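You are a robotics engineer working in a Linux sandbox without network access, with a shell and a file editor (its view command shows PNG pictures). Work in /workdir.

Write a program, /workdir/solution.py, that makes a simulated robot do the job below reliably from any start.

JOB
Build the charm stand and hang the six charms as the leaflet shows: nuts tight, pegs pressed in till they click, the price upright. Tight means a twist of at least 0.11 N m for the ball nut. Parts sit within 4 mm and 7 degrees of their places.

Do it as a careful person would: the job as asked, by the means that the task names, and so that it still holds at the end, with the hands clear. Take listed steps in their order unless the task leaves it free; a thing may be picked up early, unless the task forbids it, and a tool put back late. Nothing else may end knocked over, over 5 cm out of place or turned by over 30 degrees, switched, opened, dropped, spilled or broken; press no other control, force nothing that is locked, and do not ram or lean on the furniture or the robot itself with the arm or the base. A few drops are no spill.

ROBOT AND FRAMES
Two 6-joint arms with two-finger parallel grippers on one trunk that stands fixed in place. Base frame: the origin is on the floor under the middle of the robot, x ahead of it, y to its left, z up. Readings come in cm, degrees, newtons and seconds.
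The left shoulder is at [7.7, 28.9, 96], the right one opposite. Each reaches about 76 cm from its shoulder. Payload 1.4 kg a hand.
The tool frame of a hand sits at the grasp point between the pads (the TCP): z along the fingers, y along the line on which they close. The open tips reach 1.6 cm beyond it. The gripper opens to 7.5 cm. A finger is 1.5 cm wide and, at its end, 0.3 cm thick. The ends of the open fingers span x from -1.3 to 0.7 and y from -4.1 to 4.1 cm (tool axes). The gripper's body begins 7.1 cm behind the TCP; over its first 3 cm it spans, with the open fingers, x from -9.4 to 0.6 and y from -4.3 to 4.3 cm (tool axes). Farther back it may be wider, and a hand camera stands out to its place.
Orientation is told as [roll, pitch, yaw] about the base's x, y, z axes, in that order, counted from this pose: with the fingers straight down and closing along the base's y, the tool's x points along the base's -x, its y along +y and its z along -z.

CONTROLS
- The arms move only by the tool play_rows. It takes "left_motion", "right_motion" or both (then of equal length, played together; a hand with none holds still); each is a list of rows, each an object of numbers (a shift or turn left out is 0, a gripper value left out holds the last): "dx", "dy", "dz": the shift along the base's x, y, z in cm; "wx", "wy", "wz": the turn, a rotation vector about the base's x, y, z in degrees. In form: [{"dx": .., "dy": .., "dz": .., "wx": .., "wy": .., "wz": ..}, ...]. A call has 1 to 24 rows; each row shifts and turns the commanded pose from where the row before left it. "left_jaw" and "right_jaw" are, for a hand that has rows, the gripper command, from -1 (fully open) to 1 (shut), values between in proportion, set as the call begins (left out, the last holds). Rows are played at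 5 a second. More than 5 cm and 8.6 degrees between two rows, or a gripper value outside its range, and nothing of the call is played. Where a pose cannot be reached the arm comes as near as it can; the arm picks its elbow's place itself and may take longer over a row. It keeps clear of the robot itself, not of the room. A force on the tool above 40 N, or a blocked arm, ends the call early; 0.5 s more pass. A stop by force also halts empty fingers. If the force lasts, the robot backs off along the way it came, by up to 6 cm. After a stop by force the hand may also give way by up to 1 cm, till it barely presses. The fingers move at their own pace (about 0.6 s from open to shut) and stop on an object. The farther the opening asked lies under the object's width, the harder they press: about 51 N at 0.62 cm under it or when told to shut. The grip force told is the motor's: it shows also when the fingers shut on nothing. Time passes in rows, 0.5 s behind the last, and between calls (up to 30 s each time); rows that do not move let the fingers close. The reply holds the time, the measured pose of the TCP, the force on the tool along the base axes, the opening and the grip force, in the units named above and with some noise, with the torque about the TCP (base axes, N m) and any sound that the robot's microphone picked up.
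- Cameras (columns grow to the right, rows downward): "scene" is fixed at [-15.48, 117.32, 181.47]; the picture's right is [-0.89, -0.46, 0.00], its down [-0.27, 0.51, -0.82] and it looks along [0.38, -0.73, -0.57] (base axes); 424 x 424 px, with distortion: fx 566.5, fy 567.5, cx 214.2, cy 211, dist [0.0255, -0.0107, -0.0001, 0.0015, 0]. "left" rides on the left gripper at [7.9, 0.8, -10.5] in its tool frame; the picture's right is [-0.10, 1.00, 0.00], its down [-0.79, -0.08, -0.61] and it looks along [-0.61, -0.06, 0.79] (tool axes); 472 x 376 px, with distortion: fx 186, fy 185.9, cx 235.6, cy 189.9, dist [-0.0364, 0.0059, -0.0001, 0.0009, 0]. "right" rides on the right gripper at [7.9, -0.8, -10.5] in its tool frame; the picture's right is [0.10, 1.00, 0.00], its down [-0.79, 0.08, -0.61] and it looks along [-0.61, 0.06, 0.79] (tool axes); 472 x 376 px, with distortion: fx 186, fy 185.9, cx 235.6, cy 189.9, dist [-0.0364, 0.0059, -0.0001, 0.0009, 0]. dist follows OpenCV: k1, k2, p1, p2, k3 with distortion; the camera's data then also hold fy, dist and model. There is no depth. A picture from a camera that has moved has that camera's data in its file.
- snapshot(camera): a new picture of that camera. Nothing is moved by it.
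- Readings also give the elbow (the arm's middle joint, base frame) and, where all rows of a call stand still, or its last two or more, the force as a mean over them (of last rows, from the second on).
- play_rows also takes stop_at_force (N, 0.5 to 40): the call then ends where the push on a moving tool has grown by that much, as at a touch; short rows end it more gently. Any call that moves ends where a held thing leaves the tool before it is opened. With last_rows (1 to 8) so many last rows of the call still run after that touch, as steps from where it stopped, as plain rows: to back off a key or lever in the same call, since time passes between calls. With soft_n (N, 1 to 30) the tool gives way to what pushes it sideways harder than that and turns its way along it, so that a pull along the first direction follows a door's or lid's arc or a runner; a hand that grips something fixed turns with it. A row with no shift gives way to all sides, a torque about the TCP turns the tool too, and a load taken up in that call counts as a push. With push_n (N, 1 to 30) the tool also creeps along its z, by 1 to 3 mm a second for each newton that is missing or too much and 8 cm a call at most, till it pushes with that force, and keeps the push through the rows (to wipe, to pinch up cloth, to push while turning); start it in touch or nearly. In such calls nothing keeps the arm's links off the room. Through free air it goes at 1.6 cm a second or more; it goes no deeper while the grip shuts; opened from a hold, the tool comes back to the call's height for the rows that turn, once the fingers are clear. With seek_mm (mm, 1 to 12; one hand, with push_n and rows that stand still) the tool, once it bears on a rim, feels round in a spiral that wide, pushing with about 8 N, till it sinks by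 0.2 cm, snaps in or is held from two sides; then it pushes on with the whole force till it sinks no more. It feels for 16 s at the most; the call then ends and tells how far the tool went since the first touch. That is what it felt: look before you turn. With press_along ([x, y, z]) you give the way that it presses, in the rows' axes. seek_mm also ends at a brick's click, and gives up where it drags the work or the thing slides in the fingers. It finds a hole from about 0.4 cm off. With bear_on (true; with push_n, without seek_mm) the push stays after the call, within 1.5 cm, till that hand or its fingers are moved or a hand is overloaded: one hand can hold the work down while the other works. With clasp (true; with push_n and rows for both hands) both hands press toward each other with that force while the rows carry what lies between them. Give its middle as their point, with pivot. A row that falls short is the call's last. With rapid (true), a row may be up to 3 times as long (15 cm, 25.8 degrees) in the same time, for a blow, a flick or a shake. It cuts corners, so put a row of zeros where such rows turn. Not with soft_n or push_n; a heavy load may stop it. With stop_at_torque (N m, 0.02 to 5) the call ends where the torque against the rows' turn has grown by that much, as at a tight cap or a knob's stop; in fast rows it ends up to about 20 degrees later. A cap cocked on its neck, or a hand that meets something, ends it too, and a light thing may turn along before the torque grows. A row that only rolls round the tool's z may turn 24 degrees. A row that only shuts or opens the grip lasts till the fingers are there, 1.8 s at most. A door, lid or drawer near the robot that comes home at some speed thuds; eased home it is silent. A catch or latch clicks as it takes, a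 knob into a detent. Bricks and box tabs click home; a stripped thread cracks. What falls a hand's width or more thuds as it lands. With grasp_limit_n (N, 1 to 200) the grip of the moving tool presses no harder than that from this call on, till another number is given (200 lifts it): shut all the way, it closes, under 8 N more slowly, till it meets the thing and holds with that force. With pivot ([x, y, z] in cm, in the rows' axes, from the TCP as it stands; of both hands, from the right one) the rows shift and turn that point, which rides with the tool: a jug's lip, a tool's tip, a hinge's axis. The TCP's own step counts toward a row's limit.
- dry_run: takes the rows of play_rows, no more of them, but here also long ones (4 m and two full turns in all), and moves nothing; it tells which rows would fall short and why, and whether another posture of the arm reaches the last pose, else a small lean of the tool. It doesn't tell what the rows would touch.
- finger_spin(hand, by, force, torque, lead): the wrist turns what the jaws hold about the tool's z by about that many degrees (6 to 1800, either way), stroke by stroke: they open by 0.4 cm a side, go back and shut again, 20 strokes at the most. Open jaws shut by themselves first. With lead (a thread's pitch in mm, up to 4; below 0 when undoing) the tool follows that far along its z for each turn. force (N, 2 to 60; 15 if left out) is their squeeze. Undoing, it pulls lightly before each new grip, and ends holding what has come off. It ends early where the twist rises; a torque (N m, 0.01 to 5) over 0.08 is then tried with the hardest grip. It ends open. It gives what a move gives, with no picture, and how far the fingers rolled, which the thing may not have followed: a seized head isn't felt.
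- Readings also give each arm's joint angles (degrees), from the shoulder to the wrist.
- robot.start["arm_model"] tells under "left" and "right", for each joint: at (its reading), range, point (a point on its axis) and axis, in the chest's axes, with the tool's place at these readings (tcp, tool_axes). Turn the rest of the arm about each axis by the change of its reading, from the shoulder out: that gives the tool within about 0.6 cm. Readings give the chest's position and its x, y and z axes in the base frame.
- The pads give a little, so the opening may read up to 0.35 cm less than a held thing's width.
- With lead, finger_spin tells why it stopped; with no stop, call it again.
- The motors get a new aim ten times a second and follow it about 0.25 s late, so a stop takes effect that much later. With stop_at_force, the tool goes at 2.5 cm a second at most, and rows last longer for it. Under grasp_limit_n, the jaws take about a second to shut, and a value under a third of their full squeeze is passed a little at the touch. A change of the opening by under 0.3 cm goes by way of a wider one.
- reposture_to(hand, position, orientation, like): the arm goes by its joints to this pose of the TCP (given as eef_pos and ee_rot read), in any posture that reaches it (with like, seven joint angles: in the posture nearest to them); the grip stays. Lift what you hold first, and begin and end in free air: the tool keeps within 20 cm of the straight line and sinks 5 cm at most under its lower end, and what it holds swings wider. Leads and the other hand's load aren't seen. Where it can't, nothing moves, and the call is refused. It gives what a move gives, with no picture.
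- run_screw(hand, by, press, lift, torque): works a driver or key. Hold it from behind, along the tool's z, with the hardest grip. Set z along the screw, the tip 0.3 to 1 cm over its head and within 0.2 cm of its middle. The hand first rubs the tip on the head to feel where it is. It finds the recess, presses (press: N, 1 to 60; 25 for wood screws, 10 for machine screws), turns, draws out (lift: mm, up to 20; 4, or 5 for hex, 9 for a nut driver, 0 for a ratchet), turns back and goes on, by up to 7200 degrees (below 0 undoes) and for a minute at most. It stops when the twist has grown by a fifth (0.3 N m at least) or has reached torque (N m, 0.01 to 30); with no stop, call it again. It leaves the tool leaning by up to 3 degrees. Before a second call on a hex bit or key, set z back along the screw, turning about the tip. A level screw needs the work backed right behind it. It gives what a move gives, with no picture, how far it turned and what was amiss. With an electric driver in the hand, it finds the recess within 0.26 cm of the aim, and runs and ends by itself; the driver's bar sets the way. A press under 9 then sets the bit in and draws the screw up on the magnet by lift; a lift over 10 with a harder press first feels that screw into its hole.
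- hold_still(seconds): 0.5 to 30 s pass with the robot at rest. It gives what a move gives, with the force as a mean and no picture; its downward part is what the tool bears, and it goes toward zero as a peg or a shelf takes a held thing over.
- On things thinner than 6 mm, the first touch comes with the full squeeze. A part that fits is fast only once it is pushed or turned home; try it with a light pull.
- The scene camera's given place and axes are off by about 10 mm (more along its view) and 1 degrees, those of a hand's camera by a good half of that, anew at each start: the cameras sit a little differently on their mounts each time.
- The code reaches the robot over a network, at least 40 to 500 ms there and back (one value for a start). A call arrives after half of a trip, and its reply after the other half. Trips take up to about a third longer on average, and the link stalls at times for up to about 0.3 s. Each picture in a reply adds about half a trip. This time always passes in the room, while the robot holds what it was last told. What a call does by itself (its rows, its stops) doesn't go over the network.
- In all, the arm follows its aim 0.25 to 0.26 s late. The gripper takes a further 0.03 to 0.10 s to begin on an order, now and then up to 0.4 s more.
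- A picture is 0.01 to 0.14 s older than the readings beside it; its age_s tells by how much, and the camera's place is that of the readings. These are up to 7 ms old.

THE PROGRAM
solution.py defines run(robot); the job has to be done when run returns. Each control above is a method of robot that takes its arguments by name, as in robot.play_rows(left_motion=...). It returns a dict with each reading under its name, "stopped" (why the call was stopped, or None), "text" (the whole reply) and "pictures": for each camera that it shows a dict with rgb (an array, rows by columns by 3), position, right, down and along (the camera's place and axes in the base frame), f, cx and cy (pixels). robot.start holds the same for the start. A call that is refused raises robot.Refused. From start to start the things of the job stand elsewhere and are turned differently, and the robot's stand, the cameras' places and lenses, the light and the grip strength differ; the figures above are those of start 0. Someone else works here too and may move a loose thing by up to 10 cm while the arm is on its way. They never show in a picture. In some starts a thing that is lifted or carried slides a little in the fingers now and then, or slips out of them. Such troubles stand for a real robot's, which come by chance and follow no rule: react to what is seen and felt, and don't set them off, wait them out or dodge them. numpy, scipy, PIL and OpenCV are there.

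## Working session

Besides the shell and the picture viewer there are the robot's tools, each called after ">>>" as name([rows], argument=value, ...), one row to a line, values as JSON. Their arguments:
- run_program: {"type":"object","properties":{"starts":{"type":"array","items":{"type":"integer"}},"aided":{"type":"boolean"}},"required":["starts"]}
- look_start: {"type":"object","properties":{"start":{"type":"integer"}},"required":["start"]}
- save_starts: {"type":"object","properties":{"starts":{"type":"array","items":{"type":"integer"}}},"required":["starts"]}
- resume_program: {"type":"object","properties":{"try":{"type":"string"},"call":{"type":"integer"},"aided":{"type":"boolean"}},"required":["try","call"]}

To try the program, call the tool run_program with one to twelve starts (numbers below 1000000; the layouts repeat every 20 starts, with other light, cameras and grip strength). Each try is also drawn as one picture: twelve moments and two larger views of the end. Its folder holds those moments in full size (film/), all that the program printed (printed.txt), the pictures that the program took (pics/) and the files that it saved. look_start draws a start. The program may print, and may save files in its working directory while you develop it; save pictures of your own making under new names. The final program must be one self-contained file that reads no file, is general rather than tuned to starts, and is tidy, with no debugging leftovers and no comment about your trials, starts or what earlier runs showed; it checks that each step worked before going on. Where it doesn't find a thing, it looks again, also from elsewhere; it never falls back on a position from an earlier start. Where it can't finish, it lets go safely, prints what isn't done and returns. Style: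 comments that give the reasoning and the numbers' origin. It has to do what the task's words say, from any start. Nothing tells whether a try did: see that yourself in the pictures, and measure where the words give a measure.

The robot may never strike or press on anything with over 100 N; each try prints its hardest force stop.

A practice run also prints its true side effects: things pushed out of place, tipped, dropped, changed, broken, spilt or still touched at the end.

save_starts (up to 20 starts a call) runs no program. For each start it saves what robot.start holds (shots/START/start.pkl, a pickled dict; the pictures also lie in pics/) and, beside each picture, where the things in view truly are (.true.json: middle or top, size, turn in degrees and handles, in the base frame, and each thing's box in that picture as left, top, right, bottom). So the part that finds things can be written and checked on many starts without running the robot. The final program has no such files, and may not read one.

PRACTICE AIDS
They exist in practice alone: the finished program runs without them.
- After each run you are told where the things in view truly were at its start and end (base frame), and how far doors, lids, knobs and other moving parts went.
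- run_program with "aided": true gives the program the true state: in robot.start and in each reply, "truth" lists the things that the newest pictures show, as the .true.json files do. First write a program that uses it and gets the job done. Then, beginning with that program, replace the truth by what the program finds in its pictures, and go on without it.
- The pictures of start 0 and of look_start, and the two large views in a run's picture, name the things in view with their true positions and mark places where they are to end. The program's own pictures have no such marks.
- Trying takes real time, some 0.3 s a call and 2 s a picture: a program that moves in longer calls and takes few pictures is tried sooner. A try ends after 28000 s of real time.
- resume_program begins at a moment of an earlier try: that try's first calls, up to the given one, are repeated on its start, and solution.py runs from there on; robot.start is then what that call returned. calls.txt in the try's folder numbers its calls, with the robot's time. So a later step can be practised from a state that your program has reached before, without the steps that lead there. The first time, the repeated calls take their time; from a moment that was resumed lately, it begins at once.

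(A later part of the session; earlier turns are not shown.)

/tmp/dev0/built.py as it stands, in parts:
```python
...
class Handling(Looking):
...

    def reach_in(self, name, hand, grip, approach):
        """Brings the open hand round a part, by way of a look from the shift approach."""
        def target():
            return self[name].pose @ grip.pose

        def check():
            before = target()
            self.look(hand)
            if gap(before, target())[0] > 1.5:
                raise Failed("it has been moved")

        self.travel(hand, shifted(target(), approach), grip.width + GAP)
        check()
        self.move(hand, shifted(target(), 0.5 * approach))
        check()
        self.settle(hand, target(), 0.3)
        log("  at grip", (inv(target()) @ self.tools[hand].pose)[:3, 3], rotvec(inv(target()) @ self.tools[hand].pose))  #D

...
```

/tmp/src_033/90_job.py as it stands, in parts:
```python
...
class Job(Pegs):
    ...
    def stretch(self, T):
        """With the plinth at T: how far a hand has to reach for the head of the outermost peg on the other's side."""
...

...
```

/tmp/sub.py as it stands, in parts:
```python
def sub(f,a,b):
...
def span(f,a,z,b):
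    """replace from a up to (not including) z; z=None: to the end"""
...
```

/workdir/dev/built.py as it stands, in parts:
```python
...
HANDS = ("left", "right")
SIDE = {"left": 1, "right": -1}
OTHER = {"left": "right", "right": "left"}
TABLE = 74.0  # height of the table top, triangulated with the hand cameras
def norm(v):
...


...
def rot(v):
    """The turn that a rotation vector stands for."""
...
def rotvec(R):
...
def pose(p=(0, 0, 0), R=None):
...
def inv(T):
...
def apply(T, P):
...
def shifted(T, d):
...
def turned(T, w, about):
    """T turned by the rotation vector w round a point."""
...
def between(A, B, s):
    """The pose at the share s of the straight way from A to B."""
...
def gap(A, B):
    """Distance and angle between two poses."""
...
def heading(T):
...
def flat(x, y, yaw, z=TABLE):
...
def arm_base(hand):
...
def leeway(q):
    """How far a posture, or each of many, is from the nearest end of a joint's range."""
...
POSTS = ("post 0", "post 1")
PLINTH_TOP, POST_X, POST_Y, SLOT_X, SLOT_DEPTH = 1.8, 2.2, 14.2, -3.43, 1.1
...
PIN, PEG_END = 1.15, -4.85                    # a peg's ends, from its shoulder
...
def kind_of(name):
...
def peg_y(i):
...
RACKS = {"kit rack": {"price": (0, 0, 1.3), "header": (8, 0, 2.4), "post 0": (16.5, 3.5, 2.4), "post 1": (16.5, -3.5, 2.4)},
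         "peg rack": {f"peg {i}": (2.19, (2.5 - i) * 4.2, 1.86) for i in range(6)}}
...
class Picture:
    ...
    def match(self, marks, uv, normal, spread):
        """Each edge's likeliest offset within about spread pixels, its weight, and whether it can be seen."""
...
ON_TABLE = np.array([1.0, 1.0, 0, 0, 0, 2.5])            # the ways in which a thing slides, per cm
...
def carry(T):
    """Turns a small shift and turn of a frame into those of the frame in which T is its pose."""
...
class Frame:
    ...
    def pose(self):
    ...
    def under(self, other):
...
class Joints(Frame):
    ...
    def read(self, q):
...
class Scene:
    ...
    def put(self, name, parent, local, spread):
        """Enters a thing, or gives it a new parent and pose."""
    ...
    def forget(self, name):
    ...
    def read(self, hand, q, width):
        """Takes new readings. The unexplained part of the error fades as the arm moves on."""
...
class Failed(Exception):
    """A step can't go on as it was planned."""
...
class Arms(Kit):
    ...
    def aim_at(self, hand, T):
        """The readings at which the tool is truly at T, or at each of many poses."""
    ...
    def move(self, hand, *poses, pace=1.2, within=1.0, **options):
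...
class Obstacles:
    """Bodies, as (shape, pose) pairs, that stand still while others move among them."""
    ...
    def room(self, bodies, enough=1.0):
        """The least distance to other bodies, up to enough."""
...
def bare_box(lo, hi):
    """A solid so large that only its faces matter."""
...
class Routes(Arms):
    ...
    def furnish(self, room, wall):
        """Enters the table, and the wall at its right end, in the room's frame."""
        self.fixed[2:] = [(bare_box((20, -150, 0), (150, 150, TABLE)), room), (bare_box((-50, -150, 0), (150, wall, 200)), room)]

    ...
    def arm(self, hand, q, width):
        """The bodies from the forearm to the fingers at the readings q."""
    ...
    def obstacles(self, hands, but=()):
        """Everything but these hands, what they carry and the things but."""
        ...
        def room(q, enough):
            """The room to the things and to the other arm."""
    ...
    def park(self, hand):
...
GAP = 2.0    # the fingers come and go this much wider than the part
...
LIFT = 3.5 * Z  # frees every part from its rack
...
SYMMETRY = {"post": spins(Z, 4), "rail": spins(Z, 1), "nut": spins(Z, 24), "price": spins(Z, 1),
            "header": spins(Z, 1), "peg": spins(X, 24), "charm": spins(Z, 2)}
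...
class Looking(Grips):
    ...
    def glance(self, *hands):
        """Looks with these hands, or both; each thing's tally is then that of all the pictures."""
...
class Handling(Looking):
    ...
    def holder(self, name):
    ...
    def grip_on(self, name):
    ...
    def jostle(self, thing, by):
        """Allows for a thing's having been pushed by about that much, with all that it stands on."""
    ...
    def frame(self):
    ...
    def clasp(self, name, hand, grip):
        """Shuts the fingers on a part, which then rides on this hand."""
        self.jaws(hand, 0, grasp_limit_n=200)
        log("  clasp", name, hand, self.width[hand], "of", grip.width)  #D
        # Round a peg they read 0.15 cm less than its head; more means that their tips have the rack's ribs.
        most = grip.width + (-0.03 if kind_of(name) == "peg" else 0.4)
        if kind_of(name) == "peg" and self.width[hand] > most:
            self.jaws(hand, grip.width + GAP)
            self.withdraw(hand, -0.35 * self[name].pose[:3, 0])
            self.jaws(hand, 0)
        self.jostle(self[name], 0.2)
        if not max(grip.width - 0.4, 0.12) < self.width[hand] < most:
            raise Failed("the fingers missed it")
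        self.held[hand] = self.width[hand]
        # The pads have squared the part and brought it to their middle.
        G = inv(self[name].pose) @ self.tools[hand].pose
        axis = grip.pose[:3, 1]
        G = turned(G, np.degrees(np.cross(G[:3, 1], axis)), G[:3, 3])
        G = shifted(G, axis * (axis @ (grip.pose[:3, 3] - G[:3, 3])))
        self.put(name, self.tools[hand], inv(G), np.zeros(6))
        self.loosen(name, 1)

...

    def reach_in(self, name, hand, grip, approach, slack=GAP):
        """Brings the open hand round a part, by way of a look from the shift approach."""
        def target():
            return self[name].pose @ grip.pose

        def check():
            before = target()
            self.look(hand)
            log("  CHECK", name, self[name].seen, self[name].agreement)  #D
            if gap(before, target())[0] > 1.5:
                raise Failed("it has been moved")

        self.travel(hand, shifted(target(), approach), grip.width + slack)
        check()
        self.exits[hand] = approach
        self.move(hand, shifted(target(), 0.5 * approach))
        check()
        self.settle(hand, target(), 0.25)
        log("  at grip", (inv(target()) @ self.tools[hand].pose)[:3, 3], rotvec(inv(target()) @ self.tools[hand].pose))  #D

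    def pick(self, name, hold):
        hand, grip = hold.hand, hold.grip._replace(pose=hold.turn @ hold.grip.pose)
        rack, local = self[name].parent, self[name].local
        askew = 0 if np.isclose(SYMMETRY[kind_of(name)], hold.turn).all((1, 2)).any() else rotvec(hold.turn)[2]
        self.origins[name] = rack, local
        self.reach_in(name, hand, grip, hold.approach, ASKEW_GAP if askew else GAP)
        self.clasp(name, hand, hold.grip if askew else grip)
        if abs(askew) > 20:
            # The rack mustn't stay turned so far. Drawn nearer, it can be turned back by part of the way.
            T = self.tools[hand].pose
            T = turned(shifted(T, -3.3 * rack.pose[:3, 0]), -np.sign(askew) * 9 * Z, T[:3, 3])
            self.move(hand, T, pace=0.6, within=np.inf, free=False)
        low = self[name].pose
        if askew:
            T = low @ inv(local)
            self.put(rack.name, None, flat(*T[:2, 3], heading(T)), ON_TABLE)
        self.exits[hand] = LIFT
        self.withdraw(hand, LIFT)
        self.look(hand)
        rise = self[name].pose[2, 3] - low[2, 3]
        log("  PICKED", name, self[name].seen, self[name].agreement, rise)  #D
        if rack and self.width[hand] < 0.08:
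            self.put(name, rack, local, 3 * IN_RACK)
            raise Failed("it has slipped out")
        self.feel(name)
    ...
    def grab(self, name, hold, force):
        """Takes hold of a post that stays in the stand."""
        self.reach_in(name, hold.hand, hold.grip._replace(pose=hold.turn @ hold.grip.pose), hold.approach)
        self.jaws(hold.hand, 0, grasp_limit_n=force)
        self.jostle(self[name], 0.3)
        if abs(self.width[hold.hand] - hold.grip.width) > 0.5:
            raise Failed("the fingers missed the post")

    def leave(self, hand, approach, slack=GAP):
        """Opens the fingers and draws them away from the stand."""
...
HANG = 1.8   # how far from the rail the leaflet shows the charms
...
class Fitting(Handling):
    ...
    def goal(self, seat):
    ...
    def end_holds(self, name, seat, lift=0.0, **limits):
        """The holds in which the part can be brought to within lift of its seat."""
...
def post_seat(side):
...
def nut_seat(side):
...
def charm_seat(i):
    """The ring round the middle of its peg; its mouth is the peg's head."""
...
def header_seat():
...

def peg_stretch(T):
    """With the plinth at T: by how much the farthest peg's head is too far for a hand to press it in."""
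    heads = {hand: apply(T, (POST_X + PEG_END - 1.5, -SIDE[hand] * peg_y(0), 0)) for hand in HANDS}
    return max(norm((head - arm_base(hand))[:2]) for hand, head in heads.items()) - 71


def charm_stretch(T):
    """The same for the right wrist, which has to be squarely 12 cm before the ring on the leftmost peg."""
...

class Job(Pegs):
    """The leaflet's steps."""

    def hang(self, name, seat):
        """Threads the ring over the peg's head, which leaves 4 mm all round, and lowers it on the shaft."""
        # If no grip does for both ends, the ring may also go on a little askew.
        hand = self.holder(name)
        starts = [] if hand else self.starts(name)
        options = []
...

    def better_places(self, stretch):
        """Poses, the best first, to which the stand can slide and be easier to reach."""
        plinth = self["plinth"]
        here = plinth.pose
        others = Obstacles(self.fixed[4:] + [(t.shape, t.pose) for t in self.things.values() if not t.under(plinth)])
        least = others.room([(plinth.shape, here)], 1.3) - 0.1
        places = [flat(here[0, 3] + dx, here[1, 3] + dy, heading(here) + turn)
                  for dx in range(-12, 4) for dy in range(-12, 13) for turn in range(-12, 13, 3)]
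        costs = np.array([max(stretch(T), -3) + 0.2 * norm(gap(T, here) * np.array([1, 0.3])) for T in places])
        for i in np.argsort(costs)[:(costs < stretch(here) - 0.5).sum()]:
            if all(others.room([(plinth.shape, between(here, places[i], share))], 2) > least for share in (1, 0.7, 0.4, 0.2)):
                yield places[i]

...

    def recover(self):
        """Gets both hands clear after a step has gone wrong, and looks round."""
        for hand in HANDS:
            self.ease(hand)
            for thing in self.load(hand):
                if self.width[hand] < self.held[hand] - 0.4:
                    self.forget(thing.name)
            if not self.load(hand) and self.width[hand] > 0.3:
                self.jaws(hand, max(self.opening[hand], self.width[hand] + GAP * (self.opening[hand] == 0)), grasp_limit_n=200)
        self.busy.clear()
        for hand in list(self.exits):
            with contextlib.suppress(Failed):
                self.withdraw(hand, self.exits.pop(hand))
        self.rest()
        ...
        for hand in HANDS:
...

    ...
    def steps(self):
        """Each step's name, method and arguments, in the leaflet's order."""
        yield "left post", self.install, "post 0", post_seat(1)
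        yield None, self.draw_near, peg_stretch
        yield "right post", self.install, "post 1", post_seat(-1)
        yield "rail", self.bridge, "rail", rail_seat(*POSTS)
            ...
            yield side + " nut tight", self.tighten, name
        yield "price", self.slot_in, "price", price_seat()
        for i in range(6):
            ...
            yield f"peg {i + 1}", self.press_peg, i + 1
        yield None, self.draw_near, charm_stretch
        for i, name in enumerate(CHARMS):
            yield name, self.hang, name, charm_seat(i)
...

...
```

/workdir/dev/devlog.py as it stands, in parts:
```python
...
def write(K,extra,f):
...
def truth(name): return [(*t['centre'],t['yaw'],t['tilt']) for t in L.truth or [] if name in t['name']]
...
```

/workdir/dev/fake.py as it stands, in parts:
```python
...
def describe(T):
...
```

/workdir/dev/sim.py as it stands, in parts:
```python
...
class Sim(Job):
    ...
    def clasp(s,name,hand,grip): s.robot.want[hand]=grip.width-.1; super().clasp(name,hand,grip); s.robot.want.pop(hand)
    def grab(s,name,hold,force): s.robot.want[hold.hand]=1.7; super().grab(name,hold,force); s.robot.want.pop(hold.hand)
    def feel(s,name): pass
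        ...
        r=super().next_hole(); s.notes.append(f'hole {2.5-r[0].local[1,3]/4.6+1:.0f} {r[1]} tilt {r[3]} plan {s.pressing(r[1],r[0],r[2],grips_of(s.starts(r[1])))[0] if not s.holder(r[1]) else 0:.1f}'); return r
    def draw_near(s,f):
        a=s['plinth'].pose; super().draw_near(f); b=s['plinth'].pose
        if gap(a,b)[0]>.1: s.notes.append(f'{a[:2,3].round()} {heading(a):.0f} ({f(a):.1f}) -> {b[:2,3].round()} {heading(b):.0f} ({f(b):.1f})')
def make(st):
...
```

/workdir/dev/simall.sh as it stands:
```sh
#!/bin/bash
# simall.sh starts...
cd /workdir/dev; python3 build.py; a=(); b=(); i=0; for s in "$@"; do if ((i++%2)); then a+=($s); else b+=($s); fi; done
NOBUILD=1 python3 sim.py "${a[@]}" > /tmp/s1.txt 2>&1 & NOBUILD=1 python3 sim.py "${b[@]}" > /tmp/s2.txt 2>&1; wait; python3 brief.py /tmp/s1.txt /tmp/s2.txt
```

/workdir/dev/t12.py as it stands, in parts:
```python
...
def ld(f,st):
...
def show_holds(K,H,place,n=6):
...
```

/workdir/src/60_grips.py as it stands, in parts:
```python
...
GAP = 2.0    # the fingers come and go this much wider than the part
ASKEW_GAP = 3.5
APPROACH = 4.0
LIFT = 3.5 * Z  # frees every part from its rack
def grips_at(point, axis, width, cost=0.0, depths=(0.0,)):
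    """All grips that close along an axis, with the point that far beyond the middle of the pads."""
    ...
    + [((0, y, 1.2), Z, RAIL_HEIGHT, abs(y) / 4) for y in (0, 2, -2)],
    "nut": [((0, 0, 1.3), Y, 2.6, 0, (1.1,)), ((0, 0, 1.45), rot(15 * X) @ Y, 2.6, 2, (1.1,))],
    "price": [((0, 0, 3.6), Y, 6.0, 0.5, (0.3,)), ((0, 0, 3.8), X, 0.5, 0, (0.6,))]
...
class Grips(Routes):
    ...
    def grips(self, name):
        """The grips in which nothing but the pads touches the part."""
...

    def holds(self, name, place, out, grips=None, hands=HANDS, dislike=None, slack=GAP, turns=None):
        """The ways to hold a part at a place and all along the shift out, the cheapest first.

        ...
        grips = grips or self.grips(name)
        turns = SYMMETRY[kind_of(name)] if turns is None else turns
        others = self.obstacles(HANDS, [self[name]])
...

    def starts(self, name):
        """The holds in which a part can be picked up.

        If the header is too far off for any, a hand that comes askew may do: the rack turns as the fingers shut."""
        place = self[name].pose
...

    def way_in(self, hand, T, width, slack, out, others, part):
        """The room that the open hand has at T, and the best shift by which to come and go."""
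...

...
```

```bash
cd /workdir && python3 - <<'E'
import re,os,time
for r in ('033_start27','033_start23'):
    d='runs/'+r
    ev=[]
    for l in open(d+'/log.txt'):
        m=re.match(r'\[(\d+)\|(\d+)\] LOOK (\d+)',l)
        if m and int(m[3])%20==0:
            f=f'{d}/o/{m[3]}.jpg'
            if os.path.exists(f): ev.append((os.path.getmtime(f),int(m[1]),int(m[2]),int(m[3])))
    for a,b in zip(ev,ev[1:]): print(r,time.strftime('%H:%M:%S',time.gmtime(b[0])),'real',round(b[0]-a[0]),'calls',b[1]-a[1],'robot s',b[2]-a[2],'ratio',round((b[0]-a[0])/(b[2]-a[2]),2))
E
grep -E "STEP|DONE" runs/033_start27/log.txt | grep DONE | head -30; grep DONE runs/033_start21/log.txt; nproc; free -g
```

```text
033_start27 22:35:29 real 371 calls 82 robot s 118 ratio 3.15
033_start27 22:39:35 real 247 calls 69 robot s 130 ratio 1.9
033_start27 22:41:48 real 133 calls 72 robot s 89 ratio 1.49
033_start27 22:43:51 real 122 calls 52 robot s 83 ratio 1.47
033_start27 22:56:44 real 774 calls 164 robot s 474 ratio 1.63
033_start27 23:01:06 real 261 calls 82 robot s 192 ratio 1.36
033_start27 23:11:50 real 644 calls 129 robot s 340 ratio 1.9
033_start27 23:14:05 real 135 calls 95 robot s 127 ratio 1.06
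033_start27 23:16:15 real 130 calls 103 robot s 127 ratio 1.02
033_start27 23:17:58 real 103 calls 64 robot s 101 ratio 1.02
033_start27 23:20:15 real 137 calls 57 robot s 112 ratio 1.22
033_start27 23:22:39 real 143 calls 65 robot s 85 ratio 1.68
033_start27 23:25:44 real 185 calls 60 robot s 99 ratio 1.87
033_start27 23:28:43 real 179 calls 57 robot s 80 ratio 2.24
033_start27 23:32:37 real 234 calls 60 robot s 109 ratio 2.15
033_start23 22:34:42 real 314 calls 61 robot s 107 ratio 2.94
033_start23 22:37:35 real 173 calls 54 robot s 72 ratio 2.41
033_start23 22:40:21 real 166 calls 88 robot s 82 ratio 2.02
033_start23 22:42:04 real 104 calls 66 robot s 79 ratio 1.31
033_start23 22:44:39 real 155 calls 57 robot s 82 ratio 1.89
033_start23 22:47:32 real 173 calls 52 robot s 71 ratio 2.44
033_start23 22:49:55 real 143 calls 66 robot s 99 ratio 1.44
033_start23 22:52:17 real 142 calls 47 robot s 76 ratio 1.87
033_start23 22:54:41 real 144 calls 55 robot s 71 ratio 2.03
033_start23 22:56:46 real 125 calls 53 robot s 90 ratio 1.39
033_start23 22:59:28 real 162 calls 71 robot s 108 ratio 1.5
033_start23 23:03:36 real 248 calls 69 robot s 128 ratio 1.94
033_start23 23:08:58 real 321 calls 59 robot s 104 ratio 3.09
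033_start23 23:12:26 real 208 calls 61 robot s 99 ratio 2.1
033_start23 23:14:58 real 152 calls 59 robot s 93 ratio 1.63
033_start23 23:18:34 real 216 calls 59 robot s 125 ratio 1.73
[35|60] DONE left post 143 s cpu 8
[35|60] DONE stand within reach 0 s cpu 8
[137|220] DONE right post 459 s cpu 18
[278|440] DONE rail 362 s cpu 28
[321|505] DONE nut 0 started 103 s cpu 33
[469|949] DONE nut 0 tight 749 s cpu 37
[514|1017] DONE nut 1 started 73 s cpu 41
[688|1499] DONE nut 1 tight 845 s cpu 48
[945|1847] DONE price 366 s cpu 67
[945|1847] DONE stand within reach 0 s cpu 67
[1100|2095] DONE peg 1 353 s cpu 85
[1100|2095] DONE stand within reach 0 s cpu 85
[44|72] DONE left post 176 s cpu 9
[44|72] DONE stand within reach 0 s cpu 9
[74|128] DONE right post 118 s cpu 13
[139|270] DONE rail 398 s cpu 23
[217|388] DONE price 205 s cpu 32
[217|388] DONE stand within reach 0 s cpu 32
[257|456] DONE peg 1 78 s cpu 36
[257|456] DONE stand within reach 0 s cpu 36
[295|521] DONE peg 2 129 s cpu 41
[295|521] DONE stand within reach 0 s cpu 41
[355|622] DONE peg 3 233 s cpu 48
[355|622] DONE stand within reach 0 s cpu 48
[411|746] DONE stand within reach 0 s cpu 69
[465|858] DONE stand within reach 0 s cpu 88
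[552|1030] DONE star 69 s cpu 113
[583|1085] DONE flower 59 s cpu 120
[613|1138] DONE cloud 55 s cpu 127
[642|1188] DONE butterfly 56 s cpu 134
[670|1235] DONE tree 48 s cpu 140
[781|1410] DONE header 228 s cpu 156
2
               total        used        free      shared  buff/cache   available
Mem:               3           0           3           0           0           3
Swap:              0           0           0
```

```bash
cd /workdir/dev && cat /tmp/s1.txt /tmp/s2.txt | cut -c1-2500; ls /tmp/sim_*.pkl | wc -l; python3 top.py 9 11 16 4 15 5
```

```text
== 16 calls 397 looks 242 clock 1217 cpu 97: left post: l0.2 | right post: l1.6 | rail: r2.0 HAND | left nut on: l1.6 | right nut on: FAILED no way to hold it @start_nut>fetch>chain_of FAILED no way to hold it @start_nut>fetch>chain_of | price: l0.7 | peg 1: hole 6 peg 5 tilt 0.8 plan 4.7 r2.6 | peg 2: hole 1 peg 0 tilt 0.8 plan 4.7 l2.6 | peg 3: hole 2 peg 1 tilt 0.8 plan 2.2 r2.6 | peg 4: hole 3 peg 2 tilt 0.8 plan 3.1 r2.6 | peg 5: hole 4 peg 3 tilt 0.8 plan 4.0 l2.6 | peg 6: hole 5 peg 4 tilt 0.8 plan 4.2 l2.6 | star: r0.3 | flower: r0.8 | cloud: r0.3 | butterfly: r0.3 | tree: r0.3 | house: r0.3 | header: l1.8 HAND FAILED no free way @crown>fetch>hand_over>hand_over>park>route>route
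== 11 calls 381 looks 236 clock 1166 cpu 83: left post: l0.7 | right post: l1.0 HAND | rail: r1.7 HAND | left nut on: l1.6 | right nut on: r1.6 | price: l0.7 | peg 1: hole 6 peg 5 tilt 0.8 plan 6.2 l2.6 | peg 2: hole 1 peg 0 tilt 0.8 plan 4.9 l2.6 | peg 3: hole 5 peg 4 tilt 0.8 plan 3.5 l2.6 | peg 4: hole 4 peg 1 tilt 0.8 plan 3.7 l2.6 | peg 5: hole 3 peg 3 tilt 0.8 plan 4.7 l2.6 | peg 6: hole 2 peg 2 tilt 0.8 plan 6.1 l2.6 | star: r0.3 | flower: r0.3 | cloud: r0.3 | butterfly: r0.3 | tree: r0.3 | house: r0.3 | header: FAILED no way to hold it @crown>fetch>chain_of FAILED no way to hold it @crown>fetch>chain_of
== 0 calls 431 looks 251 clock 1295 cpu 88: left post: l0.2 | DRAW: [65. -7.] 1 (2.2) -> [61. -5.] -5 (-3.3) | right post: l0.5 HAND | rail: l1.7 HAND | left nut on: l1.6 | right nut on: r2.0 | price: l0.7 | peg 1: hole 6 peg 1 tilt 0.8 plan 5.4 l2.6 | peg 2: hole 1 peg 0 tilt 0.8 plan 4.5 l2.6 | peg 3: hole 2 peg 5 tilt 0.8 plan 3.7 r2.6 | peg 4: hole 3 peg 2 tilt 0.8 plan 4.0 r2.6 | peg 5: hole 4 peg 3 tilt 0.8 plan 4.1 l2.6 | peg 6: hole 5 peg 4 tilt 0.8 plan 4.3 l2.6 | star: r0.3 | flower: r0.3 | cloud: r0.3 | butterfly: r0.3 | tree: r0.3 | house: r0.3 | header: l3.5 HAND
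== 9 calls 403 looks 241 clock 1224 cpu 94: left post: l0.2 | right post: l0.6 | rail: r1.7 HAND | left nut on: l1.6 | right nut on: r1.7 | price: l0.8 | peg 1: hole 1 peg 0 tilt 0.8 plan 5.5 r2.6 | peg 2: hole 6 peg 5 tilt 0.8 plan 4.7 r2.6 | peg 3: hole 5 peg 1 tilt 0.8 plan 2.5 l2.6 | peg 4: hole 4 peg 2 tilt 0.8 plan 3.6 l2.6 | peg 5: hole 3 peg 4 tilt 0.8 plan 4.0 r2.6 | peg 6: hole 2 peg 3 tilt 0.8 plan 5.1 r2.6 | star: r0.3 FAILED no way to hold it @hang>fetch>chain_of FAILED no way to hold it @hang>fetch>chain_of | flower: r1.5 ASKEW 6 | cloud: r0.3 ASKEW 6 | butterfly: r0.3 | tree: r0.7 | house: r0.3 FAILED no free way @hang>fetch>pick>pick>reach_in>travel>travel>route>route r0.3 | header: l1.1 HAND
74
```

View /workdir/v/a.png

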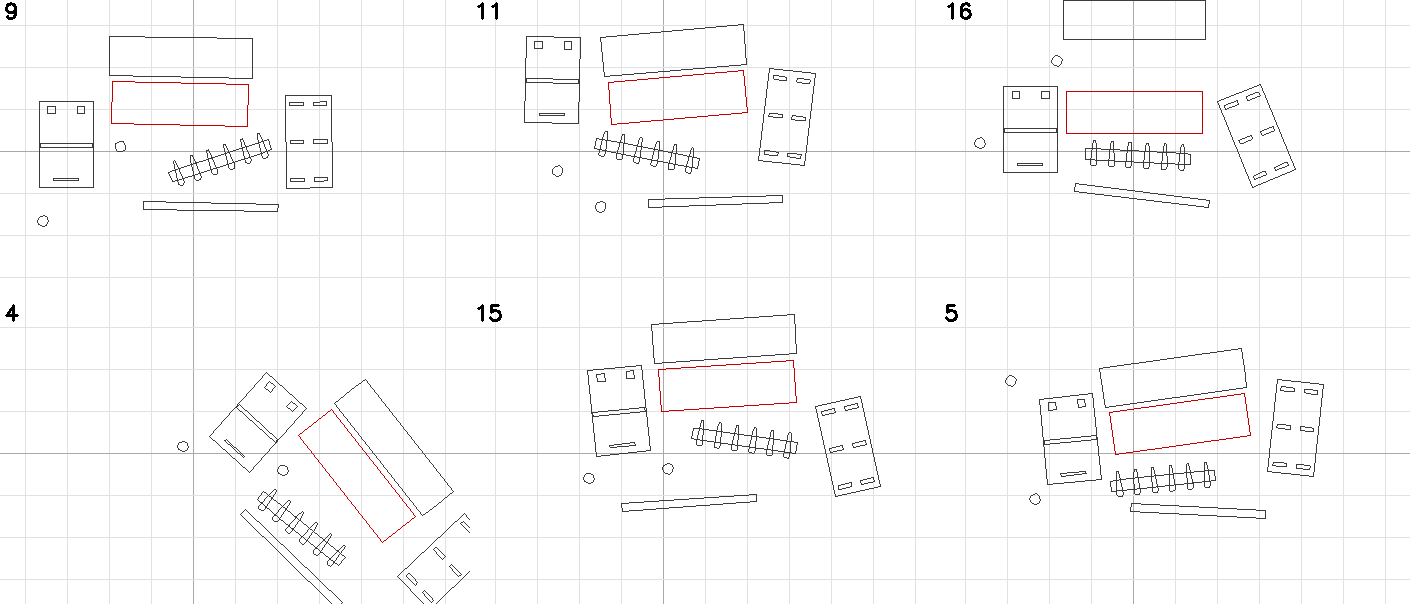

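```bash
cd /workdir/dev && cat > t14.py <<'E'
from t12 import *
K,_=ld('9_star_0',9); n='star'; print(K.holder(n),K['plinth'].pose[:2,3],charm_stretch(K['plinth'].pose),K[n].pose[:3,3])
print([ (T[:2,3],heading(T),charm_stretch(T)) for T in itertools.islice(K.better_places(charm_stretch),5)])
g=K.grip_on(n); print(g.pose[:3,3],g.pose[:3,2],g.width)
s=charm_seat(0)
for turn in ASKEW:
    a=s._replace(local=s.local@pose(R=rot(turn*Z)))
    e=K.end_holds(n,a,slack=1.2); print(turn,end=''); show_holds(K,e,K.goal(a),4)
    print('     held',len(K.end_holds(n,a,slack=1.2,grips=[g],hands=['right'])))
K,_=ld('11_header_0',11); n='header'; print(K.holder(n),K[n].pose[:3,3],heading(K[n].pose)); show_holds(K,K.starts(n),K[n].pose); s=header_seat(); show_holds(K,K.end_holds(n,s,lift=1.0,slack=.4),K.goal(s))
K,_=ld('16_right_nut_on_0',16)
for n in ('nut 0','nut 1'):
    if n not in K.homes:
        print(n,K[n].pose[:3,3]); show_holds(K,K.starts(n),K[n].pose); s=nut_seat(-1); show_holds(K,K.end_holds(n,s,lift=THREAD),K.goal(s))
        O=K.obstacles(HANDS,[K[n]])
        for hand in HANDS:
          out=[]
          for g in K.grips(n):
            for t in SYMMETRY['nut']:
                T=K[n].pose@t@g.pose; q=K.aim_at(hand,T)
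                if leeway(q)>3: out.append((round(O.room(K.arm(hand,q,4.6)),2),round(float(leeway(q))),describe(T),g.cost))
          print(hand,sorted(out)[::-1][:8])
E
time python3 t14.py
```

```text
right [61.2  3.1] 3.9058810235226744 [ 52.3  -30.17  83.1 ]
[(array([58.2,  0.1]), 8.0, -3.0138078297282647), (array([59.2, -0.9]), 8.0, -3.0264939238794284), (array([57.2,  1.1]), 8.0, -2.9647722956392144), (array([57.2,  2.1]), 11.0, -3.106758605784073), (array([58.2, -0.9]), 8.0, -3.7317757746820774)]
[-0.54  0.    0.25] [ 0.87  0.   -0.5 ] 2.6999999999999997
0   18 [('l', 0.6, (-0.5, 0.0, 0.3), 'y-1 l50 r0'), ('l', 0.6, (0.5, 0.0, 0.3), 'y-1 l50 r0'), ('l', 0.7, (-0.6, 0.0, 0.2), 'y-1 l60 r0'), ('l', 0.7, (0.6, 0.0, 0.2), 'y-1 l60 r0')]
     held 0
6   22 [('l', 1.1, (-0.4, 0.0, 0.4), 'y5 l40 r0'), ('l', 1.1, (0.4, 0.0, 0.4), 'y5 l40 r0'), ('l', 1.2, (-0.5, 0.0, 0.3), 'y5 l50 r-0'), ('l', 1.2, (0.5, 0.0, 0.3), 'y5 l50 r0')]
     held 0
-6   14 [('l', 1.4, (-0.6, 0.0, 0.2), 'y-7 l60 r0'), ('l', 1.4, (0.6, 0.0, 0.2), 'y-7 l60 r0'), ('l', 1.6, (0.6, 0.0, 0.0), 'y-7 l80 r-0'), ('l', 1.6, (-0.6, 0.0, 0.0), 'y-7 l80 r0')]
     held 0
12   8 [('l', 1.8, (-0.4, 0.0, 0.4), 'y11 l40 r-0'), ('l', 1.8, (0.4, 0.0, 0.4), 'y11 l40 r0'), ('l', 2.2, (-0.5, 0.0, 0.3), 'y11 l50 r-0'), ('l', 2.2, (0.5, 0.0, 0.3), 'y11 l50 r0')]
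     held 0
-12   10 [('l', 2.2, (-0.5, 0.0, 0.3), 'y-13 l50 r0'), ('l', 2.2, (0.5, 0.0, 0.3), 'y-13 l50 r0'), ('l', 2.5, (0.6, 0.0, 0.2), 'y-13 l60 r0'), ('l', 2.5, (-0.6, 0.0, 0.2), 'y-13 l60 r0')]
     held 0
22   0 []
     held 0
-22   0 []
     held 0
None [66.7  26.35 76.4 ] -1.0447920138064957
   0 []
   52 [('r', 1.9, (-0.7, -0.0, 2.5), 'y5 l70 r-90'), ('r', 2.0, (-0.7, 0.1, 2.5), 'y-6 l70 r-94'), ('r', 2.1, (-0.6, -0.2, 2.5), 'y16 l70 r-86'), ('r', 2.1, (-0.7, 0.0, 2.5), 'y5 l70 r90'), ('r', 2.1, (-0.7, -0.1, 2.5), 'y16 l70 r94'), ('r', 2.2, (-0.7, 1.5, 2.5), 'y5 l70 r-90')]
nut 0 [71.5 18.1 74. ]
   0 []
   91 [('l', 0.6, (-1.1, 0.0, 1.4), 'y-45 l90 r0'), ('l', 0.6, (1.1, 0.0, 1.4), 'y-30 l90 r0'), ('r', 0.6, (-1.1, 0.0, 1.6), 'y0 l80 r0'), ('r', 0.6, (-1.0, 0.0, 1.8), 'y0 l70 r0'), ('r', 0.6, (-0.9, 0.0, 2.0), 'y0 l60 r0'), ('r', 0.6, (-0.7, 0.0, 2.1), 'y0 l50 r0')]
left [(np.float64(0.01), 26, 'y-1 l47 r-21', 2.55), (np.float64(0.01), 10, 'y-3 l42 r-23', 2.55), (np.float64(0.01), 7, 'y-29 l42 r23', 2.55), (np.float64(-0.12), 36, 'y2 l52 r-19', 2.55), (np.float64(-0.5), 10, 'y-14 l42 r23', 2.55), (np.float64(-0.55), 26, 'y-16 l47 r21', 2.55), (np.float64(-0.55), 24, 'y-16 l47 r-21', 2.55), (np.float64(-0.55), 23, 'y-31 l47 r21', 2.55)]
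right []
real	0m4.110s
user	0m3.879s
sys	0m0.127s
```

```bash
cd /workdir/dev && cat > t14.py <<'E'
from t12 import *
K,_=ld('9_star_0',9)
for name in POSTS:
    low=[g for g in K.grips(name) if g.pose[2,3]<7]
    print(name); show_holds(K,K.holds(name,K[name].pose,0*Z,low),K[name].pose); show_holds(K,K.holds(name,K[name].pose,0*Z),K[name].pose)
K,_=ld('11_header_0',11); n='header'; O=K.obstacles(HANDS,[K[n]]); place=K[n].pose; part=Obstacles([(K[n].shape,place)])
for angle in (22,26):
  for y in (4.6,-4.6):
    for s in (1,-1):
        t=turned(np.eye(4), s * angle * Z, y * Y); out=[]
        for g in K.grips(n):
            if g.width==1 and abs(g.pose[1,3]-y)<1:
                T=place@t@g.pose; q=K.aim_at('left',T); lw=min(leeway(q),leeway(K.aim_at('left',shifted(T,LIFT))))
                if lw>0: out.append((round(float(lw)),describe(T),round(float(O.room(K.arm('left',q,4.5))),2),round(float(K.way_in('left',T,1,3.5,LIFT,O,part)[0]),2)))
        print(angle,y,s,out)
K,_=ld('16_right_nut_on_0',16); n='nut 0'; O=K.obstacles(HANDS,[K[n]])
for tilt,z,d in itertools.product((0,8,15,22),(1.45,1.6),(1.1,1.3)):
    out=[]
    for g in grips_at((0,0,z),rot(tilt*X)@Y,2.6,0,(d,)):
        for t in SYMMETRY['nut']:
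            T=K[n].pose@t@g.pose; q=K.aim_at('left',T)
            if leeway(q)>5: out.append((round(float(O.room(K.arm('left',q,4.6))),2),round(float(leeway(q))),describe(T)))
    print(tilt,z,d,sorted(out)[::-1][:4])
E
time python3 t14.py
```

```text
post 0
   0 []
   0 []
post 1
   0 []
   0 []
22 4.6 1 []
22 4.6 -1 []
22 -4.6 1 []
22 -4.6 -1 []
26 4.6 1 [(2, 'y-65 l90 r-0', -4.07, 0.0), (7, 'y-65 l80 r0', -2.17, 0.0)]
26 4.6 -1 [(2, 'y63 l60 r0', 0.37, 0.0)]
26 -4.6 1 [(21, 'y-65 l60 r0', 0.38, 0.0)]
26 -4.6 -1 []
0 1.45 1.1 [(-0.65, 21, 'y14 l50 r-0'), (-0.65, 21, 'y14 l50 r-0'), (-1.15, 31, 'y-16 l50 r-0'), (-1.15, 31, 'y-16 l50 r-0')]
0 1.45 1.3 [(-0.45, 22, 'y14 l50 r-0'), (-0.45, 22, 'y14 l50 r-0'), (-1.05, 32, 'y-16 l50 r-0'), (-1.05, 32, 'y-16 l50 r-0')]
0 1.6 1.1 [(-0.5, 21, 'y14 l50 r-0'), (-0.5, 21, 'y14 l50 r-0'), (-1.1, 31, 'y-16 l50 r-0'), (-1.1, 31, 'y-16 l50 r-0')]
0 1.6 1.3 [(-0.3, 22, 'y14 l50 r-0'), (-0.3, 22, 'y14 l50 r-0'), (-0.9, 32, 'y-16 l50 r-0'), (-0.9, 32, 'y-16 l50 r-0')]
8 1.45 1.1 [(-0.22, 9, 'y7 l46 r11'), (-0.29, 21, 'y-9 l46 r-11'), (-0.29, 20, 'y-8 l46 r11'), (-0.29, 19, 'y-23 l46 r11')]
8 1.45 1.3 [(-0.08, 20, 'y-23 l46 r11'), (-0.08, 6, 'y-38 l46 r11'), (-0.12, 14, 'y-24 l46 r-11'), (-0.17, 31, 'y7 l50 r-10')]
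8 1.6 1.1 [(-0.14, 19, 'y-23 l46 r11'), (-0.14, 13, 'y-24 l46 r-11'), (-0.21, 21, 'y-9 l46 r-11'), (-0.22, 30, 'y7 l50 r-10')]
8 1.6 1.3 [(0.07, 20, 'y-23 l46 r11'), (0.07, 6, 'y-38 l46 r11'), (-0.02, 31, 'y7 l50 r-10'), (-0.12, 14, 'y-24 l46 r-11')]
15 1.45 1.1 [(0.01, 26, 'y-1 l47 r-21'), (0.01, 10, 'y-3 l42 r-23'), (0.01, 7, 'y-29 l42 r23'), (-0.12, 36, 'y2 l52 r-19')]
15 1.45 1.3 [(0.22, 11, 'y-3 l42 r-23'), (0.22, 8, 'y-29 l42 r23'), (0.21, 27, 'y-1 l47 r-21'), (-0.35, 27, 'y-16 l47 r21')]
15 1.6 1.1 [(0.16, 26, 'y-1 l47 r-21'), (0.16, 10, 'y-3 l42 r-23'), (0.16, 7, 'y-29 l42 r23'), (-0.4, 26, 'y-16 l47 r21')]
15 1.6 1.3 [(0.37, 11, 'y-3 l42 r-23'), (0.37, 8, 'y-29 l42 r23'), (0.36, 27, 'y-1 l47 r-21'), (-0.2, 27, 'y-16 l47 r21')]
22 1.45 1.1 [(-0.24, 41, 'y-3 l53 r-28'), (-0.24, 24, 'y-22 l45 r32'), (-0.24, 23, 'y5 l45 r-32'), (-0.24, 21, 'y-10 l45 r-32')]
22 1.45 1.3 [(-0.04, 10, 'y1 l41 r-35'), (-0.04, 9, 'y-18 l41 r35'), (-0.04, 7, 'y-33 l41 r35'), (-0.05, 24, 'y5 l45 r-32')]
22 1.6 1.1 [(-0.09, 41, 'y-3 l53 r-28'), (-0.09, 24, 'y-22 l45 r32'), (-0.09, 23, 'y5 l45 r-32'), (-0.09, 21, 'y-10 l45 r-32')]
22 1.6 1.3 [(0.11, 7, 'y-33 l41 r35'), (0.1, 24, 'y-22 l45 r32'), (0.1, 22, 'y-10 l45 r-32'), (0.1, 19, 'y-37 l45 r32')]
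real	0m7.482s
user	0m7.261s
sys	0m0.117s
```

```bash
cd /workdir/dev && cat > t14.py <<'E'
from t12 import *
K,_=ld('11_header_0',11); n='header'; R=K['kit rack']; T0=R.local.copy(); mid=np.array([8.25,0,0])
for dx,dy,turn in [(0,0,0),(-2,0,0),(-3,0,0),(-4,0,0),(-3,-2,0),(-3,0,10),(-3,0,20),(-4,0,20),(-3,-2,20),(-3,0,-20),(-3,2,-20)]:
    R.local=shifted(turned(T0,turn*Z,apply(T0,mid)),np.array([dx,dy,0.]))
    H=K.starts(n); print(dx,dy,turn,[(round(float(h.cost),1),round(float(rotvec(h.turn)[2])),h.grip.pose[:3,3].round(1).tolist(),describe(K[n].pose@h.turn@h.grip.pose)) for h in H[:3]])
for st in range(20):
    K=make(st); K.forget('price'); [K.forget(p) for p in POSTS]; H=K.starts(n)
    print(st,K[n].pose[:2,3],round(heading(K[n].pose)),[(h.hand[0],round(float(h.cost),1),round(float(rotvec(h.turn)[2])),describe(K[n].pose@h.turn@h.grip.pose)) for h in H[:2]],'peg',round(peg_stretch(K['plinth'].pose),1),'charm',round(charm_stretch(K['plinth'].pose),1))
E
time python3 t14.py
```

```text
0 0 0 []
-2 0 0 [(4.2, -22, [0.0, 4.2, 3.4], 'y67 l60 r0'), (1.8, 22, [0.0, -4.2, 3.4], 'y-69 l60 r-0'), (4.4, 22, [0.0, -4.2, 3.4], 'y-69 l50 r-0')]
-3 0 0 [(2.7, 17, [0.0, -4.2, 3.4], 'y-74 l60 r-0')]
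-4 0 0 [(1.7, 17, [0.0, -4.2, 3.4], 'y-74 l60 r-0'), (3.0, 17, [0.0, -4.2, 3.4], 'y-74 l50 r-0')]
-3 -2 0 [(2.1, 17, [0.0, -4.2, 3.4], 'y-74 l60 r-0')]
-3 0 10 [(4.1, 12, [0.0, 5.0, 3.4], 'y-69 l60 r-0'), (1.7, 12, [0.0, -4.2, 3.4], 'y-69 l60 r-0'), (3.7, 12, [0.0, -4.2, 3.4], 'y-69 l50 r-0')]
-3 0 20 [(2.3, 0, [0.0, 0.4, 3.4], 'y-71 l60 r0'), (3.5, 0, [0.0, -4.2, 3.4], 'y-71 l60 r0'), (4.3, 0, [0.0, 5.0, 3.4], 'y-71 l60 r0')]
-4 0 20 [(1.0, 0, [0.0, 0.4, 3.4], 'y-71 l60 r0'), (2.0, 0, [0.0, -4.2, 3.4], 'y-71 l60 r0'), (2.0, 0, [0.0, 0.1, 3.7], 'y-71 l40 r180')]
-3 -2 20 [(1.2, 0, [0.0, 0.4, 3.4], 'y-71 l60 r0'), (2.3, 0, [0.0, 5.0, 3.4], 'y-71 l60 r0'), (2.6, 0, [0.0, -4.2, 3.4], 'y-71 l60 r0')]
-3 0 -20 [(1.9, -7, [0.0, 4.2, 3.4], 'y62 l60 r0')]
-3 2 -20 [(1.6, -7, [0.0, 4.2, 3.4], 'y62 l60 r0'), (3.4, -7, [0.0, 4.2, 3.4], 'y62 l50 r0')]
0 [57.6  19.69] 1 [('l', 1.6, 0, 'y-89 l50 r-0'), ('l', 1.6, 0, 'y-89 l30 r180')] peg 2.2 charm -0.2
1 [45.5  21.55] 0 [('l', 0.2, 0, 'y-90 l40 r0'), ('l', 0.2, 0, 'y-90 l30 r0')] peg -7.3 charm -5.9
2 [57.5  23.95] 0 [('l', 3.1, 0, 'y-90 l40 r0'), ('l', 3.1, 0, 'y-90 l50 r0')] peg -3.6 charm -3.3
3 [58.54 28.97] 7 [('l', 3.2, 0, 'y-83 l50 r-0'), ('l', 3.7, 0, 'y-83 l60 r-0')] peg -2.6 charm 1.3
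4 [ 57.07 -15.22] -42 [('r', 0.2, 0, 'y48 l30 r0'), ('r', 0.2, 0, 'y48 l40 r-0')] peg 6.6 charm -17.4
5 [53.06 14.97] 6 [('l', 0.2, 0, 'y-84 l50 r-0'), ('l', 0.2, 0, 'y-84 l40 r-0')] peg -10.2 charm 7.7
6 [50.35 22.47] -21 [('l', 0.2, 0, 'y69 l20 r180'), ('l', 0.2, 0, 'y69 l30 r-180')] peg -4.7 charm -6.7
7 [53.82 23.34] 8 [('l', 0.2, 0, 'y-82 l50 r-0'), ('l', 0.2, 0, 'y-82 l40 r-0')] peg -6.4 charm 0.7
8 [51.45 26.95] 11 [('l', 0.2, 0, 'y-79 l50 r-0'), ('l', 0.2, 0, 'y-79 l40 r-0')] peg -7.0 charm 1.0
9 [51.3 30.2] 0 [('l', 0.2, 0, 'y-90 l0 r0'), ('l', 0.2, 0, 'y-90 l0 r-180')] peg -3.0 charm 3.9
10 [54.28  9.83] 4 [('l', 0.2, 0, 'y-86 l60 r0'), ('l', 0.2, 0, 'y-86 l50 r0')] peg 3.6 charm -6.6
11 [66.7  26.35] -1 [] peg -0.8 charm -1.3
12 [59.39 24.96] -2 [('l', 3.1, 7, 'y-85 l60 r-0'), ('l', 3.3, 7, 'y-85 l50 r-0')] peg -4.2 charm 2.6
13 [50.88 20.79] -4 [('l', 0.2, 0, 'y-94 l30 r-0'), ('l', 0.2, 0, 'y-94 l20 r-0')] peg -3.0 charm -7.9
14 [47.   22.85] -1 [('l', 0.2, 0, 'y-91 l30 r-0'), ('l', 0.2, 0, 'y-91 l20 r-0')] peg -6.1 charm -6.3
15 [59.86 10.5 ] 6 [('l', 0.6, 0, 'y-84 l60 r0'), ('l', 1.5, 0, 'y-84 l50 r0')] peg 9.4 charm -5.0
16 [54.9  24.45] 0 [('l', 0.7, 0, 'y-90 l10 r180'), ('l', 0.8, 0, 'y-90 l20 r180')] peg -6.6 charm -0.2
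17 [55.   20.15] 1 [('l', 0.4, 0, 'y-89 l40 r0'), ('l', 0.4, 0, 'y-89 l30 r-180')] peg -2.6 charm -12.7
18 [57.12 20.34] 8 [('l', 0.3, 0, 'y-82 l60 r0'), ('l', 0.3, 0, 'y-82 l50 r0')] peg 4.9 charm -2.1
19 [55.17 27.79] 14 [('l', 0.2, 0, 'y-76 l50 r-0'), ('l', 0.2, 0, 'y-76 l40 r180')] peg -3.9 charm 3.0
real	0m13.529s
user	0m13.002s
sys	0m0.299s
```

```bash
cd /workdir && cat > /tmp/p6.py <<'E'
import sys; sys.path.insert(0,'/workdir/dev')
from sub import *
sub('60_grips','((0, 0, 1.45), rot(15 * X) @ Y, 2.6, 2, (1.1,))','((0, 0, 1.55), rot(15 * X) @ Y, 2.6, 2, (1.1,))')
sub('60_grips','ASKEW_GAP = 3.5\n','')
span('60_grips','    def starts(self, name):','    def way_in(','''    def starts(self, name):
        return self.holds(name, self[name].pose, LIFT)

''')
sub('60_grips','slack=GAP, turns=None):','slack=GAP):')
sub('60_grips','turns = SYMMETRY[kind_of(name)] if turns is None else turns','turns = SYMMETRY[kind_of(name)]')
sub('55_routes','''in the room's frame."""
        self.fixed[2:] = [(bare_box((20, -150, 0), (150, 150, TABLE)), room),''','''in the room's frame. A fingertip may brush the table."""
        self.fixed[2:] = [(bare_box((20, -150, 0), (150, 150, TABLE - 0.15)), room),
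                         ''')
sub('70_handling','def reach_in(self, name, hand, grip, approach, slack=GAP):','def reach_in(self, name, hand, grip, approach):')
sub('70_handling','grip.width + slack)\n        check()','grip.width + GAP)\n        check()')
span('70_handling','        askew = 0 if np.isclose','        self.exits[hand] = LIFT','''        self.origins[name] = rack, local
        self.reach_in(name, hand, grip, hold.approach)
        self.clasp(name, hand, grip)
        low = self[name].pose
''')
sub('70_handling','"""Takes hold of a post that stays in the stand."""','"""Takes hold of a part that stays where it is."""')
sub('70_handling','raise Failed("the fingers missed the post")','raise Failed("the fingers missed it")')
span('90_job','def peg_stretch(T):','class Job(','''def stand_stretch(T):
    """With the plinth at T: by how much it is too far off for the hands.

    Each has to reach the farthest peg, and the right wrist has to be squarely 12 cm before the leftmost ring."""
    needs = [(hand, (POST_X + PEG_END - 1.5, -SIDE[hand] * peg_y(0), 0), 71) for hand in HANDS]
    needs.append(("right", (POST_X - 0.9 - HANG - 12.2, peg_y(0), 0), 58))
    return max(norm((apply(T, point) - arm_base(hand))[:2]) - most for hand, point, most in needs)


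def rack_stretch(T):
    """The same for the kit rack: a wrist has to be 14 cm to one side of the header."""
    wrists = apply(T, [(RACKS["kit rack"]["header"][0], y, 0) for y in (14, -14)])
    return min(norm((wrist - arm_base(hand))[:2]) for wrist in wrists for hand in HANDS) - 52


''')
span('90_job','    def better_places(self','    def recover(self','''    def better_places(self, base, stretch, far, turn, others):
        """Poses, the best first, to which a thing can slide and be easier to reach: so far off and so much turned at most."""
        here, middle = base.pose, apply(base.pose, base.shape.solids[0][1])
        least = others.room([(base.shape, here)], 1.3) - 0.1
        steps = np.linspace(-far, far, 2 * math.ceil(far) + 1)
        moves = [(dx, dy, angle) for dx, dy in itertools.product(steps, steps) if math.hypot(dx, dy) <= far
                 for angle in range(-turn, turn + 1, 3)]
        places = [shifted(turned(here, angle * Z, middle), dx * X + dy * Y) for dx, dy, angle in moves]
        costs = np.maximum([stretch(T) for T in places], -3) + 0.2 * np.linalg.norm(moves * np.array([1, 1, 0.3]), axis=1)
        for i in np.argsort(costs)[:(costs < stretch(here) - 0.5).sum()]:
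            if all(others.room([(base.shape, between(here, places[i], share))], 2) > least for share in (1, 0.7, 0.4, 0.2)):
                yield places[i]

    def draw_near(self, name, handles, stretch, far, turn):
        """Slides a thing that is too far off to where the hands reach it, by one of the parts that stand in it."""
        base = self[name]
        if stretch(base.pose) < 0:
            return
        others = Obstacles(self.fixed[4:] + [(t.shape, t.pose) for t in self.things.values() if not t.under(base)])
        goals = itertools.islice(self.better_places(base, stretch, far, turn, others), 5)
        holds = [(handle, hold) for handle in handles if self[handle].parent is base
                 for hold in self.holds(handle, self[handle].pose, 0 * Z) if hold.grip.pose[2, 3] < 7]
        for goal, (handle, hold) in itertools.product(goals if holds else (), holds):
            local = self.homes.get(handle, self[handle].local)
            q = self.aim_at(hold.hand, goal @ local @ hold.turn @ hold.grip.pose)
            if leeway(q) > 8 and others.room(self.arm(hold.hand, q, hold.grip.width + GAP)) > 0.3:
                break
        else:
            return
        log_from = base.pose  #D
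        hand = hold.hand
        self.park(OTHER[hand])
        self.grab(handle, hold, 200)
        grip = inv(self[handle].pose) @ self.tools[hand].pose
        # The handle's play lets the thing trail by some degrees, which the second pull makes up for.
        for _ in range(2):
            self.move(hand, goal @ local @ grip, pace=0.8, free=False)
            T = self.tools[hand].pose @ inv(grip) @ inv(local)
            self.put(name, None, flat(*T[:2, 3], heading(T)), 0.3 * ON_TABLE)
            A = carry(local)[:, 5:] * 4
            self.cov[base.rows, base.rows] += A @ A.T
            self.glance()
            grip = inv(base.pose @ local) @ self.tools[hand].pose
        self.leave(hand, hold.approach)
        self.jostle(base, 0.3)
        self.glance()
        log("DRAWN", name, log_from[:2, 3], heading(log_from), goal[:2, 3], heading(goal), base.pose[:2, 3], heading(base.pose), truth(name))  #D

''')
span('90_job','        yield "left post"','        yield "right post"','''        stand_nearer = None, self.draw_near, "plinth", POSTS, stand_stretch, 12, 12
        yield "left post", self.install, "post 0", post_seat(1)
        yield stand_nearer
''')
sub('90_job','''        yield "price", self''','''        # A rack counts as out of place from 5 cm or 30 degrees.
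        yield None, self.draw_near, "kit rack", ["price"], rack_stretch, 3.5, 21
        yield "price", self''')
sub('90_job','            yield None, self.draw_near, peg_stretch\n','            yield stand_nearer\n')
sub('90_job','        yield None, self.draw_near, charm_stretch\n','')
E
cat dev/sub.py; python3 /tmp/p6.py && python3 - <<'E'
s=open('/workdir/dev/sim.py').read()
s=s.replace("""    def draw_near(s,f):
        a=s['plinth'].pose; super().draw_near(f); b=s['plinth'].pose
        if gap(a,b)[0]>.1: s.notes.append(f'{a""","""    def draw_near(s,n,h,f,*r):
        a=s[n].pose; super().draw_near(n,h,f,*r); b=s[n].pose
        if gap(a,b)[0]>.1: s.notes.append(f'{n} {a""").replace("s.robot.want[hold.hand]=1.7;","s.robot.want[hold.hand]=hold.grip.width-.1;")
open('/workdir/dev/sim.py','w').write(s)
E
time dev/simall.sh 9 11
```

```text
def sub(f,a,b):
    f='/workdir/src/'+f; s=open(f).read(); assert s.count(a)==1,(f,s.count(a),a[:70]); open(f,'w').write(s.replace(a,b))
def span(f,a,z,b):
    """replace from a up to (not including) z; z=None: to the end"""
    f='/workdir/src/'+f; s=open(f).read(); assert s.count(a)==1,(f,s.count(a),a[:70]); i=s.index(a); j=len(s) if z is None else s.index(z,i+1); open(f,'w').write(s[:i]+b+s[j:])
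== 11 calls 381 looks 236 clock 1166 cpu 74 pegmax 6.2 hands 2 header: FAILED no way to hold it @crown>fetch>chain_of x2
== 9 calls 403 looks 241 clock 1224 cpu 83 pegmax 5.5 hands 2 star: r0.3 FAILED no way to hold it @hang>fetch>chain_of x2 | flower: r1.5 ASKEW 6 | cloud: r0.3 ASKEW 6 | house: r0.3 FAILED no free way @hang>fetch>pick>pick>reach_in>travel>travel>route>route r0.3Traceback (most recent call last):
  File "/tmp/p6.py", line 3, in <module>
    sub('60_grips','((0, 0, 1.45), rot(15 * X) @ Y, 2.6, 2, (1.1,))','((0, 0, 1.55), rot(15 * X) @ Y, 2.6, 2, (1.1,))')
    ~~~^^^^^^^^^^^^^^^^^^^^^^^^^^^^^^^^^^^^^^^^^^^^^^^^^^^^^^^^^^^^^^^^^^^^^^^^^^^^^^^^^^^^^^^^^^^^^^^^^^^^^^^^^^^^^^^^
  File "/workdir/dev/sub.py", line 2, in sub
    f='/workdir/src/'+f; s=open(f).read(); assert s.count(a)==1,(f,s.count(a),a[:70]); open(f,'w').write(s.replace(a,b))
                           ~~~~^^^
FileNotFoundError: [Errno 2] No such file or directory: '/workdir/src/60_grips'

real	1m24.347s
user	2m38.072s
sys	0m0.390s
```

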